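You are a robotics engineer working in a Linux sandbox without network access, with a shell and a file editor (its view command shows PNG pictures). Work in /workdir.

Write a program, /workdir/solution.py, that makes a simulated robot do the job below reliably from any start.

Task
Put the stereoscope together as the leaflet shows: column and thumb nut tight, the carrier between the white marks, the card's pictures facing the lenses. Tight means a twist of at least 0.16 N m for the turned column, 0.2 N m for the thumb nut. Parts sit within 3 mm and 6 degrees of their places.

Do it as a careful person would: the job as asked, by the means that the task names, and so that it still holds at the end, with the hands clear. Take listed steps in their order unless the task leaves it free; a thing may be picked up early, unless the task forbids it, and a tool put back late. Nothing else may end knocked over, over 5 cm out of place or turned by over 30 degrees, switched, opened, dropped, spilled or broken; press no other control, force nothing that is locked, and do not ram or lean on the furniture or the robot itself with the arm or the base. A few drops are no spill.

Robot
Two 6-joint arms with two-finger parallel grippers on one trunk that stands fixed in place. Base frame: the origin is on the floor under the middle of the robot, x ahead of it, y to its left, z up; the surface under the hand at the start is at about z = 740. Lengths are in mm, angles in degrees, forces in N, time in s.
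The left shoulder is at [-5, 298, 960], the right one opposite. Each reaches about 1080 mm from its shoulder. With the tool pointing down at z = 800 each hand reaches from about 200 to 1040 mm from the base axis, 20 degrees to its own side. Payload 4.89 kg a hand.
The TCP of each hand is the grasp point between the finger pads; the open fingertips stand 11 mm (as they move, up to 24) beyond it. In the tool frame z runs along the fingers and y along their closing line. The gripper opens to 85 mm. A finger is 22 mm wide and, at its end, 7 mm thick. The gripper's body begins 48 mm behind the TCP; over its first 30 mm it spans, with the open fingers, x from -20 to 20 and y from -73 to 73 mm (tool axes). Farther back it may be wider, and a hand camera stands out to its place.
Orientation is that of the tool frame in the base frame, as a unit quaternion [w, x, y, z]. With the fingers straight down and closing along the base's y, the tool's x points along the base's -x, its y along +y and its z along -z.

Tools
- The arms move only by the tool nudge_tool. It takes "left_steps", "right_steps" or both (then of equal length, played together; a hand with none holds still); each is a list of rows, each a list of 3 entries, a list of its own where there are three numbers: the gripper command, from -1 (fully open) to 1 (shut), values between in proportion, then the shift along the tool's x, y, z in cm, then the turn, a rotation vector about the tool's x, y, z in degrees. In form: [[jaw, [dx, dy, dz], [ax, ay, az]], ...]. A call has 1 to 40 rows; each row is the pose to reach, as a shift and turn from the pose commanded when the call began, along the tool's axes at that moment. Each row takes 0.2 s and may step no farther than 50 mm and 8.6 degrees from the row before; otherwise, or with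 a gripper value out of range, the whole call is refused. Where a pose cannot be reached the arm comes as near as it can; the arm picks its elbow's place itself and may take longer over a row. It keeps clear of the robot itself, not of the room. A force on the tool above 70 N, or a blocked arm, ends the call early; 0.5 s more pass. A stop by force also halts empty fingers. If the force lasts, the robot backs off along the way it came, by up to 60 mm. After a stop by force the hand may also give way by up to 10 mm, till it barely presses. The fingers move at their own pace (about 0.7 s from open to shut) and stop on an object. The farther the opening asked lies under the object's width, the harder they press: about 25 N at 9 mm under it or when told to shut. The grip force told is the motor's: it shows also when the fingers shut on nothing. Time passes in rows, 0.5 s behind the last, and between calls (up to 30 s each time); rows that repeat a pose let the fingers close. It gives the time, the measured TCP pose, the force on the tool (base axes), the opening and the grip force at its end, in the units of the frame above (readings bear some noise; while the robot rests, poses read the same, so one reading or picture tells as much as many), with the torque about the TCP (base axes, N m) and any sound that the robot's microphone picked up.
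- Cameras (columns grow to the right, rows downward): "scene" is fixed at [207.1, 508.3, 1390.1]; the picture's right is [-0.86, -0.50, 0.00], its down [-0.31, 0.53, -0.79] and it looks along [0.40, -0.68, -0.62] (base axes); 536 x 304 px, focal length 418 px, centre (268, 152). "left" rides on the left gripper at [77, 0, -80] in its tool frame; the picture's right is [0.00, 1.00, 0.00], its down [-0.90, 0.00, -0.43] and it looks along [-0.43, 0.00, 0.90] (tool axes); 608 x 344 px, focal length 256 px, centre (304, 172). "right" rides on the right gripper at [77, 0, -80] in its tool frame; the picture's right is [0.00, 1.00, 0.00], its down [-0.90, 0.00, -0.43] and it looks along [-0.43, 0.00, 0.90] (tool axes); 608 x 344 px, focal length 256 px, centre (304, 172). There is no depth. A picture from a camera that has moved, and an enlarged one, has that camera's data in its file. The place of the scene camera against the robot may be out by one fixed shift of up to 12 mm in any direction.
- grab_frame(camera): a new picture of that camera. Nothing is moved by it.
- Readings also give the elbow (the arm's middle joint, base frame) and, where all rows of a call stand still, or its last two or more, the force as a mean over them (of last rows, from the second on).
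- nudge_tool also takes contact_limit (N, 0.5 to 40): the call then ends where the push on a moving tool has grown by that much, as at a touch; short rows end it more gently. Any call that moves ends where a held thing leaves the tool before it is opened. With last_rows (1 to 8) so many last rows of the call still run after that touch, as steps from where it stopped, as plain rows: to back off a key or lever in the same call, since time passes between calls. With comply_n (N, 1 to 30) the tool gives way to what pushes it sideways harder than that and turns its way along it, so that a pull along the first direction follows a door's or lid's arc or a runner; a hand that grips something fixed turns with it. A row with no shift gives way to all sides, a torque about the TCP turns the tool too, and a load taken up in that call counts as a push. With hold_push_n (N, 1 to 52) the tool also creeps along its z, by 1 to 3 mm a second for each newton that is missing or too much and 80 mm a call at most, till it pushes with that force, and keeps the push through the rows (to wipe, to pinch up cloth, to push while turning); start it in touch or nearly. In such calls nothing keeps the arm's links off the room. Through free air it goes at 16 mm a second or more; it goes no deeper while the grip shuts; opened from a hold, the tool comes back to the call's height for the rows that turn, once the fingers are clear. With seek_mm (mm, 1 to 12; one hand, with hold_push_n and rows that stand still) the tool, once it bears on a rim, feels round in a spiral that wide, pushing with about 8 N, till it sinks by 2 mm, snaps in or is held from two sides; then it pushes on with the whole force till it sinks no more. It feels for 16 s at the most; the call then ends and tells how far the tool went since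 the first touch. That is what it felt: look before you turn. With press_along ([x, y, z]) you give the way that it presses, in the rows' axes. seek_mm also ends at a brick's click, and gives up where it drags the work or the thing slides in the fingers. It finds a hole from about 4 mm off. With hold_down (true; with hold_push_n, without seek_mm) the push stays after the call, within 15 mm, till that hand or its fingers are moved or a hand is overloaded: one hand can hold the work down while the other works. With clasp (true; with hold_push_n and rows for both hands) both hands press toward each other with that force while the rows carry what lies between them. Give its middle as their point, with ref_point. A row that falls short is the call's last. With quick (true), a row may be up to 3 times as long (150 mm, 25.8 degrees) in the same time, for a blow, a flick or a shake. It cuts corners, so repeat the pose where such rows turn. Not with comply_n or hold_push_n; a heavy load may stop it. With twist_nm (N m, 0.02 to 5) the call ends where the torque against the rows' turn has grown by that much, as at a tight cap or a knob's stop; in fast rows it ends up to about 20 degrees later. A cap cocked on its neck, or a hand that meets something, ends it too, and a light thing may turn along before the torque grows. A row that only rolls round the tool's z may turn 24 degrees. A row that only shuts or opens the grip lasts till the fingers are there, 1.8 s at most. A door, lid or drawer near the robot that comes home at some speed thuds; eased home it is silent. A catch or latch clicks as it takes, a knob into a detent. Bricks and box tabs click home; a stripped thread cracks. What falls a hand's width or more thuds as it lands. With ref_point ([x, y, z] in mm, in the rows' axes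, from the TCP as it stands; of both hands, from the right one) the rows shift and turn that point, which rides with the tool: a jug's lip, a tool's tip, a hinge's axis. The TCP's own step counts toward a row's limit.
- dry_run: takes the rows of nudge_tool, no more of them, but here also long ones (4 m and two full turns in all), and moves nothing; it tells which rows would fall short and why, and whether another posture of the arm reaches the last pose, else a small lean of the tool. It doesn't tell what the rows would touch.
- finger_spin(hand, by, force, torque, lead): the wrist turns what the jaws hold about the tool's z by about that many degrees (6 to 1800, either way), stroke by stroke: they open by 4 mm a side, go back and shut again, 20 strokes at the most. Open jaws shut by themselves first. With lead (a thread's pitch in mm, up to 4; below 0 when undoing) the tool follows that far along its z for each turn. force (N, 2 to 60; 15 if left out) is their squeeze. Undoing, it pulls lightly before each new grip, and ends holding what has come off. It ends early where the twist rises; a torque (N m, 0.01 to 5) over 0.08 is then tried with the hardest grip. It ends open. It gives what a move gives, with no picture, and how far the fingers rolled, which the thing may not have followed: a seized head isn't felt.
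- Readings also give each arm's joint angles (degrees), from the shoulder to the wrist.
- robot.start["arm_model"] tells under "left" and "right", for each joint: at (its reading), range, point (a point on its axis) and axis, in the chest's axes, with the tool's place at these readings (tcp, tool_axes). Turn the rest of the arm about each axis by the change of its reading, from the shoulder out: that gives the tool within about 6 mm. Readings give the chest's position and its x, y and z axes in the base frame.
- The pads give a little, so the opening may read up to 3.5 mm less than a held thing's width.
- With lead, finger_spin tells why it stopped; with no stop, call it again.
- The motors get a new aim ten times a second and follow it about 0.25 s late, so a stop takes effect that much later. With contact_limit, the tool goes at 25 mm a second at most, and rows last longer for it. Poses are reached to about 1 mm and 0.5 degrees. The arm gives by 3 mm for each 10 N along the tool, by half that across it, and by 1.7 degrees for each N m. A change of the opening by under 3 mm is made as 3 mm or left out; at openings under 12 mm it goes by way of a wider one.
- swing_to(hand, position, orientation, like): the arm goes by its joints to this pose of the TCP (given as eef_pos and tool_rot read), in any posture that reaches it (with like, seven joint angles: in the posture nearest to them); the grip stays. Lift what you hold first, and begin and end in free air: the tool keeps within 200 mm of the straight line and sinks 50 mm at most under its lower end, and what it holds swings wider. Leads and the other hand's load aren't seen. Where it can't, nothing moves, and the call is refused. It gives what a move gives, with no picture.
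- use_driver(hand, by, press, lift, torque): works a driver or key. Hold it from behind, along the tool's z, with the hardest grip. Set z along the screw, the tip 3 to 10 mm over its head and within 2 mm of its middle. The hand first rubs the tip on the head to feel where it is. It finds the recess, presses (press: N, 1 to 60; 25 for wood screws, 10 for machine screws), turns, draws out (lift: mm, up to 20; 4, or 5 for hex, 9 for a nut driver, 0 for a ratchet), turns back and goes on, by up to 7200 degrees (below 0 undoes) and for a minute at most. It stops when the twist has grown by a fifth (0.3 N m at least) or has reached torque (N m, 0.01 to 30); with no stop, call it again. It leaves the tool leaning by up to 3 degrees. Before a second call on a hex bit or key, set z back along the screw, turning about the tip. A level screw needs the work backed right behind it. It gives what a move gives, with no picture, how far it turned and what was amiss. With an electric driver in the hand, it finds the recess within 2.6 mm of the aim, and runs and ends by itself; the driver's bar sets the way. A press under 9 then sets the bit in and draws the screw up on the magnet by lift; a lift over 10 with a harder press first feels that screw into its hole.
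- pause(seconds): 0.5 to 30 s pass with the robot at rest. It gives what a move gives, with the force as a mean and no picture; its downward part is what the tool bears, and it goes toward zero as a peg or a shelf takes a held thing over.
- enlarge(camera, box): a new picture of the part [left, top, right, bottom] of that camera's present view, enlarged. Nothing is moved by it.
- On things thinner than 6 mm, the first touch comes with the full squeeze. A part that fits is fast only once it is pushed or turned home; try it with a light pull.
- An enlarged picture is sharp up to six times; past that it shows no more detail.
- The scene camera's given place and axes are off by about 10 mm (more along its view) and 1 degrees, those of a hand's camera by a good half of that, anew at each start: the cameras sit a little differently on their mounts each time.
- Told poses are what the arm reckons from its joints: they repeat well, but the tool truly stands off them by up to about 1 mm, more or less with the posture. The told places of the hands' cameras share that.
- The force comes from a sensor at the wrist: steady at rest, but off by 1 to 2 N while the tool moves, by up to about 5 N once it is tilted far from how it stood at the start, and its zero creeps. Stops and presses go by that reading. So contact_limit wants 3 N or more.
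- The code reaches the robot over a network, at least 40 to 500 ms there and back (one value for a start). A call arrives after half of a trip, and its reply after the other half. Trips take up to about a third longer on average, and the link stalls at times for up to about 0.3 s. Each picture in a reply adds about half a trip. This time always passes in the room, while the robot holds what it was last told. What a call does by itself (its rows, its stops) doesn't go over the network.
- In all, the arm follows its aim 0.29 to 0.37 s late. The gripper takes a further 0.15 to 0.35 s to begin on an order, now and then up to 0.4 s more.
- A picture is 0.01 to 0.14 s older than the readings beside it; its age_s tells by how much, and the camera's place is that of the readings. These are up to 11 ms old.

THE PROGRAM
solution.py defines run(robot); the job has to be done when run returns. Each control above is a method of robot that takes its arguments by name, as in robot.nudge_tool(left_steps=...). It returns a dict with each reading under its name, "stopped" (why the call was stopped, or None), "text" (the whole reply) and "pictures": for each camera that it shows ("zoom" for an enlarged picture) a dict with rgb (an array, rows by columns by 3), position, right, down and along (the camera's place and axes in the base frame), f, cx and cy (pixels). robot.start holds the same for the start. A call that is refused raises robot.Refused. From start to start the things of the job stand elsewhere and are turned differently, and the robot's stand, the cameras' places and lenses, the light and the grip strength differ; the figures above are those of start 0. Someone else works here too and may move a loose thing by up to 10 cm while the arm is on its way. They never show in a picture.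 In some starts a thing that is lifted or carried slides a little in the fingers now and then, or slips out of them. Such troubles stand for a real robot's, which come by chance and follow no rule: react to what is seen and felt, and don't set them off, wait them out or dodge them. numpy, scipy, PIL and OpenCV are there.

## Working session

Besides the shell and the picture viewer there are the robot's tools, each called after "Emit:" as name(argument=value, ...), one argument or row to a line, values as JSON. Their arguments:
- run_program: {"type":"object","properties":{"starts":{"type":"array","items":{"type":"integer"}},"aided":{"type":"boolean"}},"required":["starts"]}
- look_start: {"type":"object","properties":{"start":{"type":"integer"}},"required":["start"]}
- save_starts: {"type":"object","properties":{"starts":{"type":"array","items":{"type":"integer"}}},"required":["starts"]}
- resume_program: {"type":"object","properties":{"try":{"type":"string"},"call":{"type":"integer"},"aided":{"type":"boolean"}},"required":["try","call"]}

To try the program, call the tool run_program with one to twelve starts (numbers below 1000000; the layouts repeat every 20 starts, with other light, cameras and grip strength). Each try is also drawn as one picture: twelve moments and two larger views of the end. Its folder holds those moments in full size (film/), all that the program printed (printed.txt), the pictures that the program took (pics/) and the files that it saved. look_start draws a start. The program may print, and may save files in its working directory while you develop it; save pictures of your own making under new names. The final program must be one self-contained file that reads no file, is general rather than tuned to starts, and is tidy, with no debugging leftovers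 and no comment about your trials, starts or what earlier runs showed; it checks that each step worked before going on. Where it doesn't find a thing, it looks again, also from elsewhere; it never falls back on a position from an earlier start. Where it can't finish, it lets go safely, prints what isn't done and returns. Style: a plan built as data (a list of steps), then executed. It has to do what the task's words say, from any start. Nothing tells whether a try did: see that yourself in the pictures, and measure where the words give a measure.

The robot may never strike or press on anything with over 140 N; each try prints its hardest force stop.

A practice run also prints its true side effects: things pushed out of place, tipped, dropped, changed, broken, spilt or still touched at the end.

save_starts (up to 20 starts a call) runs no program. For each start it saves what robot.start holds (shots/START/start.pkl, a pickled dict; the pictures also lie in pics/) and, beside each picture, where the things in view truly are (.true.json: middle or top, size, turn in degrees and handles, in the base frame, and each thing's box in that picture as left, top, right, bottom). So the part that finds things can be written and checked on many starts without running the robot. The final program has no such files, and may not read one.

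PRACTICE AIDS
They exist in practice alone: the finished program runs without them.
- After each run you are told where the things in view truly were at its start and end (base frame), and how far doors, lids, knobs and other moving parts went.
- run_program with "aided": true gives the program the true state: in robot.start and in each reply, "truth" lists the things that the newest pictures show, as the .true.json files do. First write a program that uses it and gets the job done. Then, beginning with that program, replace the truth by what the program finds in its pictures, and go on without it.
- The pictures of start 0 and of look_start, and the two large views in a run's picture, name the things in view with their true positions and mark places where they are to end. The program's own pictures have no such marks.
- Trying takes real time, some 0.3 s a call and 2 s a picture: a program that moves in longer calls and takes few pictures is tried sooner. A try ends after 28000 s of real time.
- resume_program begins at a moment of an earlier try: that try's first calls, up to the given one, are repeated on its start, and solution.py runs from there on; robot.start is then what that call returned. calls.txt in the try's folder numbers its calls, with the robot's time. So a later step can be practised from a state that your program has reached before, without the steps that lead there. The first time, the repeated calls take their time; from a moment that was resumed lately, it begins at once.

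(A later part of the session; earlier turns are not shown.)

```bash
cd /workdir; cat dev/src/60_job*; cat dev/harness.py
```

```text
# ----------------------------------------------------------------------------------------------------------------
# The job
# ----------------------------------------------------------------------------------------------------------------

# Rounds of places (x, y, bearing) from which the table is looked over; the later ones are for what is still missing.
LOOKOUTS = [[(450, -150, 0), (450, -350, 0), (700, -320, 0), (790, -280, -20), (720, -250, -90), (720, -20, 60),
             (620, 150, -80), (450, 60, 0)],
            [(420, -60, -100), (400, -280, 100), (560, -380, -50), (600, -200, 120), (800, -120, 0), (700, 100, 20)]]
LARGEST_FIRST = ['foot', 'holder', 'leaflet', 'rail', 'hood', 'nut', 'column', 'carrier', 'board', 'fin', 'card',
                 'lens 1', 'lens 2']
ATTEMPTS = 5


class Job(Bench):
    """Carries out the plan, and keeps track of the steps that are done."""

    def __init__(self, robot):
        super().__init__(robot)
        self.done, self.bearing = [], None

    def seat(self, step):
        return seat_of(step, self.bodies, self.bearing)

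    def survey(self):
        """Finds everything that is not yet fitted, and the foot with what is."""
        if not self.right.pads:
            wall = Scan([self.right.first_view]).wall()
            self.room.wall = wall + 10 if wall else min(-500.0, self.right.pose[1, 3] - 90)
            self.calibrate(self.right)
        fitted = [name for name in STEPS if STEPS[name] in self.done or self.is_up(STEPS[name])]
        missing, views = [name for name in LARGEST_FIRST if name not in fitted], []
        for lookouts in LOOKOUTS:
            self.right.set_fingers(0)
            for x, y, bearing in lookouts:
                self.travel(self.right, [shift(x - back, y + back, 1100) @ turn(z=bearing) @ DOWN for back in (0, 60, 120)])
                views.append(self.picture(self.right))
            scan = Scan(views)
            self.room.wall = scan.wall() or self.room.wall
            for name in list(missing):
                if self.find(name, views, scan, fitted, missing):
                    missing.remove(name)
            if not self.room.fences:
                guesses = [Guess(body, views, standing(body)) for body in self.bodies.values() if body.kind != 'leaflet']
                fit(self.right.pads + guesses, (3, 2, 1.2), self.right.mount)
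            if not missing:
                break
        if 'leaflet' in self.bodies and not self.room.fences:
            self.room.fence_in()
        pending = next((step for step in PLAN if step not in self.done), None)
        if pending and missing == [pending.part] and pending.part in self.bodies:
            self.bodies[pending.part].pose = self.seat(pending)
        elif missing:
            raise Trouble('not found: ' + ', '.join(missing))

    def find(self, name, views, scan, fitted, missing):
        """Searches the views for one thing, and notes where it is; tells whether it was found."""
        kind, earlier = name.split()[0], self.bodies.get(name)
        known = [body for other, body in self.bodies.items() if other not in missing]
        solid = [body for body in known if not (kind == 'foot' or (kind in SLOTS and body.kind == 'holder'))]

        def allowed(body):
            points = body.balls()
            return (points[:, 1].min() > self.room.wall - 10 and points[:, 0].max() < 1200
                    and (kind != 'leaflet' or points[:, 0].min() > 700) and not any(overlap(body, b) for b in solid))

        for view in views:
            view.screens[:-1] = known
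        expected = ([earlier.pose] if earlier else []) + self.slots(kind, known)
        body = search(kind, views, scan, allowed, [p for p in expected if allowed(Body(SHAPES[kind], p))])
        if body is None:
            return False
        self.bodies[name] = body
        if name == 'foot' and earlier and apart(body.pose, earlier.pose) > 3:
            self.move_along(fitted, shift(*(body.pose - earlier.pose)[:2, 3]))
        if name == 'foot' and 'rail' in fitted:
            self.follow_rail(views)
        return True

    def slots(self, kind, others):
        """The poses in the holder that are meant for such a part and are free."""
        if kind not in SLOTS or 'holder' not in self.bodies:
            return []
        poses = [self.bodies['holder'].pose @ t @ shift(*slot) for t in likenesses('holder') for slot in SLOTS[kind]]
        return [pose for pose in poses if all(apart(pose, body.pose) > 60 for body in others if body.kind in SLOTS)]

    def move_along(self, names, change):
        for name in names:
            self.bodies[name].pose = change @ self.bodies[name].pose

    def follow_rail(self, views):
        """Finds which way the rail points on the column, and turns what stands on it along."""
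        rail, axis = self.bodies['rail'], self.bodies['column'].pose
        scan = Scan(views, axis[:2, 3] - 200, axis[:2, 3] + 200, seat_height('rail'))
        near = itertools.islice((body for _, body in scan.places('rail') if apart(body.pose, axis) < 35), 3)
        bearings = [heading(body.pose[:3, 0]) + side for body in near for side in (0, 180)] + [heading(rail.pose[:3, 0])]
        trials = [replace(rail, pose=seat_of(STEPS['rail'], self.bodies, bearing)) for bearing in bearings]
        views = [view.without(rail) for view in views]
        share, best = max(((locate(trial, views, MOUNTED, 5), trial) for trial in trials), key=lambda r: r[0])
        if share < 0.4:
            raise Trouble('the rail does not show on the column')
        self.move_along([step.part for step in PLAN[1:] if step in self.done and step.part != 'rail'],
                        best.pose @ inv(rail.pose))
        rail.pose, self.bearing = best.pose, heading(best.pose[:3, 0])

    def choose_bearing(self):
        """The way the rail is to point so that every part can be put on with the least trouble."""

        def cost(bearing):
            bodies, total = {name: replace(body) for name, body in self.bodies.items()}, 0.0
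            for step in PLAN[1:]:
                part, seat = bodies[step.part], seat_of(step, bodies, bearing)
                others = [body for body in bodies.values() if body is not part] + self.room.fences
                fixed = [bodies[name] for name in ('leaflet', 'holder', 'card') if bodies[name] is not part]
                grasp = self.room.grasp(part, [seat], step.rise, others)
                detour = grasp or self.room.grasp(part, [seat], step.rise, others, start=seat)
                total += grasp.cost if grasp else detour.cost + 4 if detour else 50
                total += max(0.0, 38 - self.room.clearance(part.balls(seat), fixed)) / 4
                way_up = np.vstack([part.balls(raised(part.pose, height)) for height in (60, 100, 140)])
                total += 3 * (self.room.clearance(way_up, [b for b in others if b.pose[2, 3] > TABLE + 90]) < 20)
                if step.part == 'nut':
                    bodies['rail'].pose = bodies['rail'].pose @ turn(z=-8)
                part.pose = seat
            return total

        costs = np.array([cost(bearing) for bearing in range(0, 360, 20)])
        return 20.0 * np.argmin(costs + 0.3 * np.minimum(np.roll(costs, 1) + np.roll(costs, -1), 60))

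    def is_up(self, step):
        """Whether the step's part was last seen at its place, well seated or not."""
        if not {step.part, step.base} <= self.bodies.keys() or (step.base in STEPS and STEPS[step.base] not in self.done):
            return False
        pose = self.bodies[step.part].pose
        return apart(pose, self.bodies[step.base].pose @ shift(*step.seat)) < 25 and pose[2, 3] > seat_height(step.part) - 8

    def own_seat(self, step):
        """The seat of a part that is up, turned like the part as far as that makes no difference."""
        pose = self.bodies[step.part].pose
        seat = seat_of(step, self.bodies, heading(pose[:3, 0]))
        if step.twist:
            return shift(*seat[:3, 3]) @ turn(z=heading(pose[:3, 0]))
        return min((seat @ t for t in likenesses(self.bodies[step.part].kind)), key=lambda other: gap(pose, other)[1])

    def fits(self, step, slack=2.4):
        distance, twist = gap(self.own_seat(step), self.bodies[step.part].pose)
        return distance < slack and twist < 4.5

    def observe(self, step, views):
        """Finds how a part that is up sits, with more views if these leave doubt; tells whether it is there at all."""
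        part = self.bodies[step.part]
        for more in (0, 2):
            added = self.look_round(self.right, sights(part), more, [view.tool for view in views[-2:]])
            views = views + added
            seen = [view.without(part) for view in added or views]
            find = examine(replace(part, pose=self.own_seat(step)), seen, MOUNTED, 2)
            other = examine(part, seen, FREE, 8)
            find = other if other.edges > find.edges + 0.08 else find
            if find.likely and (more or max(gap(find.body.pose, self.own_seat(step))) < 2):
                part.pose = find.body.pose
                return True
        return False

    def look_at_base(self, step):
        """Measures the part on which the step's part is to sit; returns the views."""
        base, spot = self.bodies[step.base], self.seat(step)[:3, 3]
        base.pose = levelled(base.pose, seat_height(step.base))
        first = step.base == 'foot'
        views = self.look_round(self.right, sights(base, spot, 50 if step.base == 'rail' else 110), 3 if first else 2)
        confirm(base, views, STANDING if first else MOUNTED)
        if first:
            fit(self.right.pads + [Guess(base, views, STANDING)], (1.5, 1, 0.7), self.right.mount)
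        return views

    def look_at_part(self, part, grasp, spread):
        """Measures a part before it is taken, from another side than the hand will come; returns the views."""
        if not grasp.arm.pads:
            self.calibrate(grasp.arm)
        views = self.look_round(grasp.arm, sights(part), 1, [grasp.start @ grasp.tool])
        find = examine(part, views, spread, 8)
        if not find.likely:
            views += self.look_round(grasp.arm, sights(part), 1, [views[0].tool], margin=25)
            find = examine(part, views, spread, 16)
        if not find.likely:
            raise Trouble(f'the {part.kind} is not where it was')
        part.pose = find.body.pose
        return views

    def fetch(self, step, plan, spread):
        """Takes the step's part in the way that plan() gives, planning anew if the part has moved; returns the grasp."""
        part = self.bodies[step.part]
        for _ in range(3):
            grasp, before = plan(), part.pose
            if grasp is None:
                break
            views = self.look_at_part(part, grasp, spread)
            if max(gap(before, part.pose)) < 3.5:
                self.take(part, replace(grasp, start=part.pose @ inv(before) @ grasp.start), views, spread)
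                return grasp
        raise Trouble(f'there is no way to take the {part.kind}')

    def stages(self, step):
        """Poses to which the step's part can be brought now, and from which it takes the fewest moves to its seat."""
        part, others = self.bodies[step.part], self.room.others(self.bodies[step.part])
        ground = self.room.open_ground(part)
        upright, *lying = ([ground @ turn(z=yaw) @ rest for yaw in range(0, 360, 30)] for rest in rests(part.kind))
        places = self.slots(part.kind, others) or upright[:max(1, 12 // TURNS.get(part.kind, 1))]
        places = [p for p in places if self.room.grasp(part, [self.seat(step)], step.rise, others, start=p)]
        if self.room.grasp(part, places, 30, others, fitting=False) is None:
            places = [p for p in sum(lying, []) if self.room.grasp(part, places, 30, others, fitting=False, start=p)]
        return places

    def restage(self, step):
        """Moves a part that lies badly, or out of the right arm's reach, toward where it can be taken for fitting."""
        part, places = self.bodies[step.part], self.stages(step)
        grasp = self.fetch(step, lambda: self.room.grasp(part, places, 30, self.room.others(part), fitting=False),
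                           standing(part))
        self.lift_off(grasp.arm, 30)
        self.set_down(grasp.arm, grasp.end)
        part.pose = grasp.end

    def put_in(self, step, end, views):
        """Carries the held part over its seat, looks at both, and lowers it until it is in."""
        arm, part, base = self.right, self.right.load.body, self.bodies[step.base]
        relative = inv(base.pose) @ end
        witness = self.bodies['foot'] if step.base == 'column' else base
        spread, around = (STANDING, 60) if witness.kind == 'foot' else (MOUNTED, 70)
        for sideways in (0, 0.6, -0.6):
            waiting = base.pose @ shift(step.berth, 0, step.rise) @ relative
            self.check_grip(arm, waiting)
            if step.twist and angle(arm.load.grip[:3, 2], -UP) > 2.5:
                raise Trouble(f'the {part.kind} has tilted in the fingers')
            self.go(arm, [waiting @ inv(arm.load.grip)], contact_limit=6)
            views = views + [self.picture(arm, sights(witness, end[:3, 3], around))]
            confirm(witness, views, spread, 2)
            seat = levelled(base.pose @ relative, end[2, 3])
            if self.room.room_at(arm, seat @ inv(arm.load.grip), arm.opening, self.room.others()) < 0:
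                raise Trouble(f'the {part.kind} has slid too far in the fingers')
            if self.insert(arm, seat, step.depth, step.slack, sideways):
                return
            self.lift(arm, step.rise - arm.height_over(seat))
        raise Trouble(f'the {part.kind} does not go in')

    def perform(self, step):
        """One step of the plan, from wherever its part is."""
        arm, part, views = self.right, self.bodies[step.part], self.look_at_base(step)
        up = self.is_up(step)
        if up and not self.observe(step, views):
            del self.bodies[step.part]
            raise Trouble(f'the {part.kind} is not on the {step.base}')
        seated = up and (self.fits(step, step.slack) if step.twist else self.fits(step))
        if seated and not step.twist:
            return

        def plan():
            return self.room.grasp(part, [self.seat(step)], step.rise, self.room.others(part))

        for _ in range(2):
            if plan() is None:
                self.restage(step)
        grasp = self.fetch(step, plan, FREE if up else standing(part))
        end, rolls = grasp.end, None
        if step.twist:
            position = (end @ grasp.tool)[:3, 3]
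            rolls = self.room.rolls(arm, position, grasp.hold.width + 9, self.room.others())
            end = arm.rolled(position, -UP, rolls[0]) @ inv(grasp.tool)
        if not seated:
            self.lift_off(arm, step.rise)
            self.put_in(step, end, views)
        if step.twist:
            self.screw(arm, end, step.twist, rolls)
        self.release(arm, grasp.hold.approach)
        self.check(step)

    def check(self, step):
        """Looks whether the part that was just let go sits as it should."""
        part = self.bodies[step.part]
        if not self.observe(step, [self.picture(self.right, sights(part))]):
            raise Trouble(f'the {part.kind} does not show on the {step.base}')
        if not self.fits(step):
            raise Trouble(f'the {part.kind} does not sit well')
        if step.part == 'nut':
            self.follow_rail(self.look_round(self.right, sights(self.bodies['rail']), 2, margin=50))

    def inspect(self):
        """Looks the whole stereoscope over, and takes back the steps whose parts do not sit as they should."""
        views = []
        for names in (('hood', 'board', 'fin', 'nut'), ('carrier', 'card')):
            views += self.look_round(self.right, np.vstack([sights(self.bodies[name]) for name in names]), 2)
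        confirm(self.bodies['rail'], views, MOUNTED)
        self.done = PLAN[:3] + [step for step in PLAN[3:] if self.observe(step, views) and self.fits(step)]

    def work(self):
        """Goes through the plan; after a mishap it frees the hands, finds everything anew and goes on."""
        mishaps, surveyed, inspections = collections.Counter(), False, 0
        while True:
            step = next((step for step in PLAN if step not in self.done), None)
            try:
                if not surveyed:
                    for arm in self.room.arms if mishaps else ():
                        self.let_go(arm)
                    self.survey()
                    surveyed = True
                if step:
                    if step.part == 'rail' and not self.is_up(step):
                        self.bearing = self.choose_bearing()
                    self.perform(step)
                    self.done.append(step)
                    self.room.tried.clear()
                elif inspections < 2:
                    self.inspect()
                    inspections += 2 if len(self.done) == len(PLAN) else 1
                else:
                    return
            except Trouble as trouble:
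                print(f'{step.part if step else "inspection"}: {trouble}')
                mishaps[step], surveyed = mishaps[step] + 1, False
                if mishaps[step] >= ATTEMPTS:
                    return

    def finish(self):
        """Clears the hands away and tells how far the job got."""
        for arm in self.room.arms:
            with contextlib.suppress(Trouble):
                self.let_go(arm)
            with contextlib.suppress(Trouble):
                self.park(arm)
        left = [step.part for step in PLAN if step not in self.done]
        print('Not done: ' + ', '.join(left) if left else 'The stereoscope is put together.')


def run(robot):
    job = Job(robot)
    try:
        job.work()
    finally:
        job.finish()

# ---- development harness ----
import pickle, time, os
from PIL import Image
np.set_printoptions(precision=2,suppress=True,linewidth=170)
_print=print; LOGF=open('log.txt','w')
def log(*a): _print(*a,file=LOGF,flush=True)
def print(*a): _print(*a); log('####',*a)
def overlay(view,bodies,label=''):
    im=(255*(view.rgb/255.)**0.7).astype(np.uint8)
    for b in bodies:
        t=Trace(view,b,1.0)
        if not t.count: continue
        m,tr=t.match(np.zeros(t.count),max(.5,1/t.scale))
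        for p,w in zip(t.pixels,tr/t.weight):
            cv2.circle(im,tuple(int(round(v*16)) for v in p),12,(0,255,0) if w>.4 else (255,0,255),-1,cv2.LINE_AA,4)
    im=im[::-1,::-1].copy(); cv2.putText(im,label,(3,14),0,0.5,(255,255,0),1)
    return im
COUNT=[0,0]; QUIET=[0]
def _save(view,body,share):
    COUNT[0]+=1; Image.fromarray(overlay(view,[body],f'{COUNT[0]} c{COUNT[1]} {body.kind} {share:.2f}')).save(f'fit{COUNT[0]:03d}.jpg',quality=88); return f'#{COUNT[0]}'
TRUTH=[[]]
TNAME={'foot':'iron foot','rail':'slide rail','hood':'eye hood','board':'lens board','lens':'framed lens','fin':'dividing fin','carrier':'card carrier','card':'stereo card','column':'turned column','nut':'thumb nut','holder':'slotted holder','leaflet':'leaflet'}
def _true(b):
    ts=[t for t in TRUTH[0] if t['name']==TNAME[b.kind]]
    return min(ts,key=lambda t:norm(b.middle-t['centre'])) if ts else None
def _at(b):
    t=_true(b); return f'at={b.pose[:3,3].round(1)} yaw={heading(b.pose[:3,0]):.1f} tilt={angle(b.pose[:3,2],UP):.1f}'+(f" ERR={(b.middle-t['centre']).round(1)} T{t['yaw']:.0f}/{t['tilt']}" if t else '')
def _inhand(arm):
    b=replace(arm.load.body,pose=arm.pose@arm.load.grip); t=_true(b)
    return f" TRUE-in-tool={apply(inv(arm.pose),t['centre']).round(1)} est={apply(arm.load.grip,b.shape.middle).round(1)} T{t['yaw']:.0f}/{t['tilt']} est{heading(b.pose[:3,0]):.0f}/{angle(b.pose[:3,2],UP):.0f}" if t else ''
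_confirm=confirm
def confirm(body,views,spread,reach=6.0):
    old=body.pose
    try: _confirm(body,views,spread,reach)
    finally:
        a,b=edge_share(body,views),edge_share(body,views[-1:]); log(f'  confirm{_save(views[-1],body,b)} {body.kind} n={len(views)} {a:.2f} last={b:.2f} d={to_vector(inv(old)@body.pose).round(1)} {_at(body)}')
_examine=examine
def examine(body,views,spread,reach=5.0,**k):
    f=_examine(body,views,spread,reach,**k)
    log(f'  examine{_save(views[-1].without(body),f.body,f.edges) if len(views)<6 else ""} {body.kind} n={len(views)} e={f.edges:.2f} c={f.colours:.2f} d={to_vector(inv(body.pose)@f.body.pose).round(1)} {_at(f.body)}'); return f
_cg=Bench.check_grip
def _check_grip(self,arm,near):
    old=arm.load.seen
    try: return _cg(self,arm,near)
    finally:
        v=LAST[0].from_tool(); v.screens=v.screens[-1:]; b=replace(arm.load.body,pose=arm.load.seen); sh=edge_share(b,[v])
        log(f'  grip{_save(v,b,sh)} {b.kind} share={sh:.2f}/{arm.load.share:.2f} change={to_vector(inv(old)@arm.load.seen).round(1)} seen-grip={to_vector(inv(arm.load.grip)@arm.load.seen).round(1)}'+_inhand(arm))
Bench.check_grip=_check_grip
def _wrap(cls,name,show):
    f=getattr(cls,name); static=isinstance(cls.__dict__[name],staticmethod)
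    def g(*a,**k):
        t=time.process_time(); r=f(*a,**k); log(f'  {name}:',show(r,*a),f'cpu={time.process_time()-t:.1f}' if time.process_time()-t>2 else ''); return r
    setattr(cls,name,staticmethod(g) if static else g)
_wrap(Bench,'lower',lambda r,arm,seat,d:f'{r:.1f} {to_vector(inv(seat)@arm.pose@arm.load.grip).round(1)}')
_wrap(Bench,'feel',lambda r,arm,seat:f'{r:.1f} {to_vector(inv(seat)@arm.pose@arm.load.grip).round(1)}')
_wrap(Bench,'take',lambda r,s,p,g,*a:f'{g.arm.side} {g.hold.point} reach {g.hold.reach} lean {angle(g.tool[:3,2],-UP):.0f} cost {g.cost:.2f} opening {g.arm.opening} share {g.arm.load.share:.2f}'+_inhand(g.arm))
_wrap(Bench,'calibrate',lambda r,s,a:f'{a.side} {to_vector(a.mount.pose)} {[round(edge_share(g.body,g.views),2) for g in a.pads]}')
_wrap(Job,'survey',lambda r,s:f'wall {s.room.wall} mount {to_vector(s.right.mount.pose)}')
_wrap(Job,'choose_bearing',lambda r,s:r)
_wrap(Job,'follow_rail',lambda r,s,v:_at(s.bodies['rail']))
_wrap(Job,'fits',lambda r,s,st,*a:f'{st.part} {r} {to_vector(inv(s.own_seat(st))@s.bodies[st.part].pose).round(1)}')
_wrap(Arm,'weigh',lambda r,*a:r)
_wrap(Room,'rolls',lambda r,*a:r)
_call=Link.call
def _logged(self,control,**k):
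    r=_call(self,control,**k); COUNT[1]+=1; TRUTH[0]=r.get('truth') or TRUTH[0]
    if control not in('enlarge','grab_frame'):
        side='left' if 'left_steps' in k or k.get('hand')=='left' else 'right'
        opt={a:b for a,b in k.items() if not a.endswith('_steps') and a not in('ref_point','press_along')}
        extra=[l for l in r['text'].split('\n') if any(w in l.lower() for w in('sound','thud','click','crack','heard'))]
        log(f"    call{COUNT[1]} t={r['time_s']} {side[0]} {'' if control=='nudge_tool' else control} {opt} pos={r[side+'_eef_pos']} F={r[side+'_wrist_force']} T={r[side+'_ft_torque'][2]} o={r[side+'_opening']} {(r['stopped'] or '')[:90]} {extra or ''}")
    return r
Link.call=_logged
_picture=Arm.picture
def _lpic(self,*a,**k):
    v=LAST[0]=_picture(self,*a,**k); TCPS[COUNT[1]]=(self.side,v.tool,self.opening,v.mount.pose,v.mount.table); pickle.dump(TCPS,open('tcps.pkl','wb')); return v
LAST=[None]; TCPS={}; Arm.picture=_lpic
def snapshot(b,label):
    st=dict(start=dict(arm_model=b.link.robot.start['arm_model']),bodies={k:(v.kind,v.pose) for k,v in b.bodies.items()},wall=b.room.wall,back=b.room.back,fences=[f.pose for f in b.room.fences],count=list(COUNT),done=[s.part for s in b.done],bearing=b.bearing,
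        arms={a.side:dict(mount=a.mount.pose,table=a.mount.table,aim=a.aim,pads=bool(a.pads),load=a.load and dict(name=[k for k,v in b.bodies.items() if v is a.load.body][0],hold=HOLDS[a.load.body.kind].index(a.load.hold),rest=(a.load.origin,a.load.free,a.load.grip,a.load.seen,a.load.share))) for a in b.room.arms})
    pickle.dump(st,open(f'state_{COUNT[1]:03d}_{label.replace(" ","")}.pkl','wb'))
_perform=Job.perform
def _lperform(self,step):
    log('=====',step.part,'t',self.link.readings['time_s'],'call',COUNT[1]); snapshot(self,step.part)
    try: _perform(self,step)
    except Trouble: snapshot(self,'trouble'); raise
Job.perform=_lperform
_inspect=Job.inspect
def _linspect(self):
    log('===== inspect t',self.link.readings['time_s'],'call',COUNT[1]); snapshot(self,'inspect'); _inspect(self)
Job.inspect=_linspect
def restore(robot,blob):
    st=pickle.loads(blob); pic=dict(rgb=np.full((344,608,3),100,np.uint8),right=[0,1,0],down=[.9026,0,.4306],along=[.4306,0,-.9026],f=255.5,cx=304,cy=172)
    robot.start=dict(st['start'],**{k:v for k,v in robot.start.items() if k!='pictures'},pictures=dict(left=pic,right=pic))
    b=Job(robot); COUNT[:]=st['count']; b.room.wall,b.room.back,b.room.fences=st['wall'],st['back'],[Body(NEIGHBOURS,p) for p in st['fences']]
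    b.bodies.update({k:Body(SHAPES[kind],pose,kind) for k,(kind,pose) in st['bodies'].items()}); b.done=[STEPS[k] for k in st['done']]; b.bearing=st['bearing']
    for a in b.room.arms:
        s=st['arms'][a.side]; a.mount.pose,a.mount.table,a.aim=s['mount'],s['table'],s['aim']
        if s['pads']: a.pads=[Guess(Body(SHAPES['nut'],np.eye(4)),[],FREE)]
        if s['load']: p=b.bodies[s['load']['name']]; a.load=Load(p,HOLDS[p.kind][s['load']['hold']],*s['load']['rest'])
    return b
```

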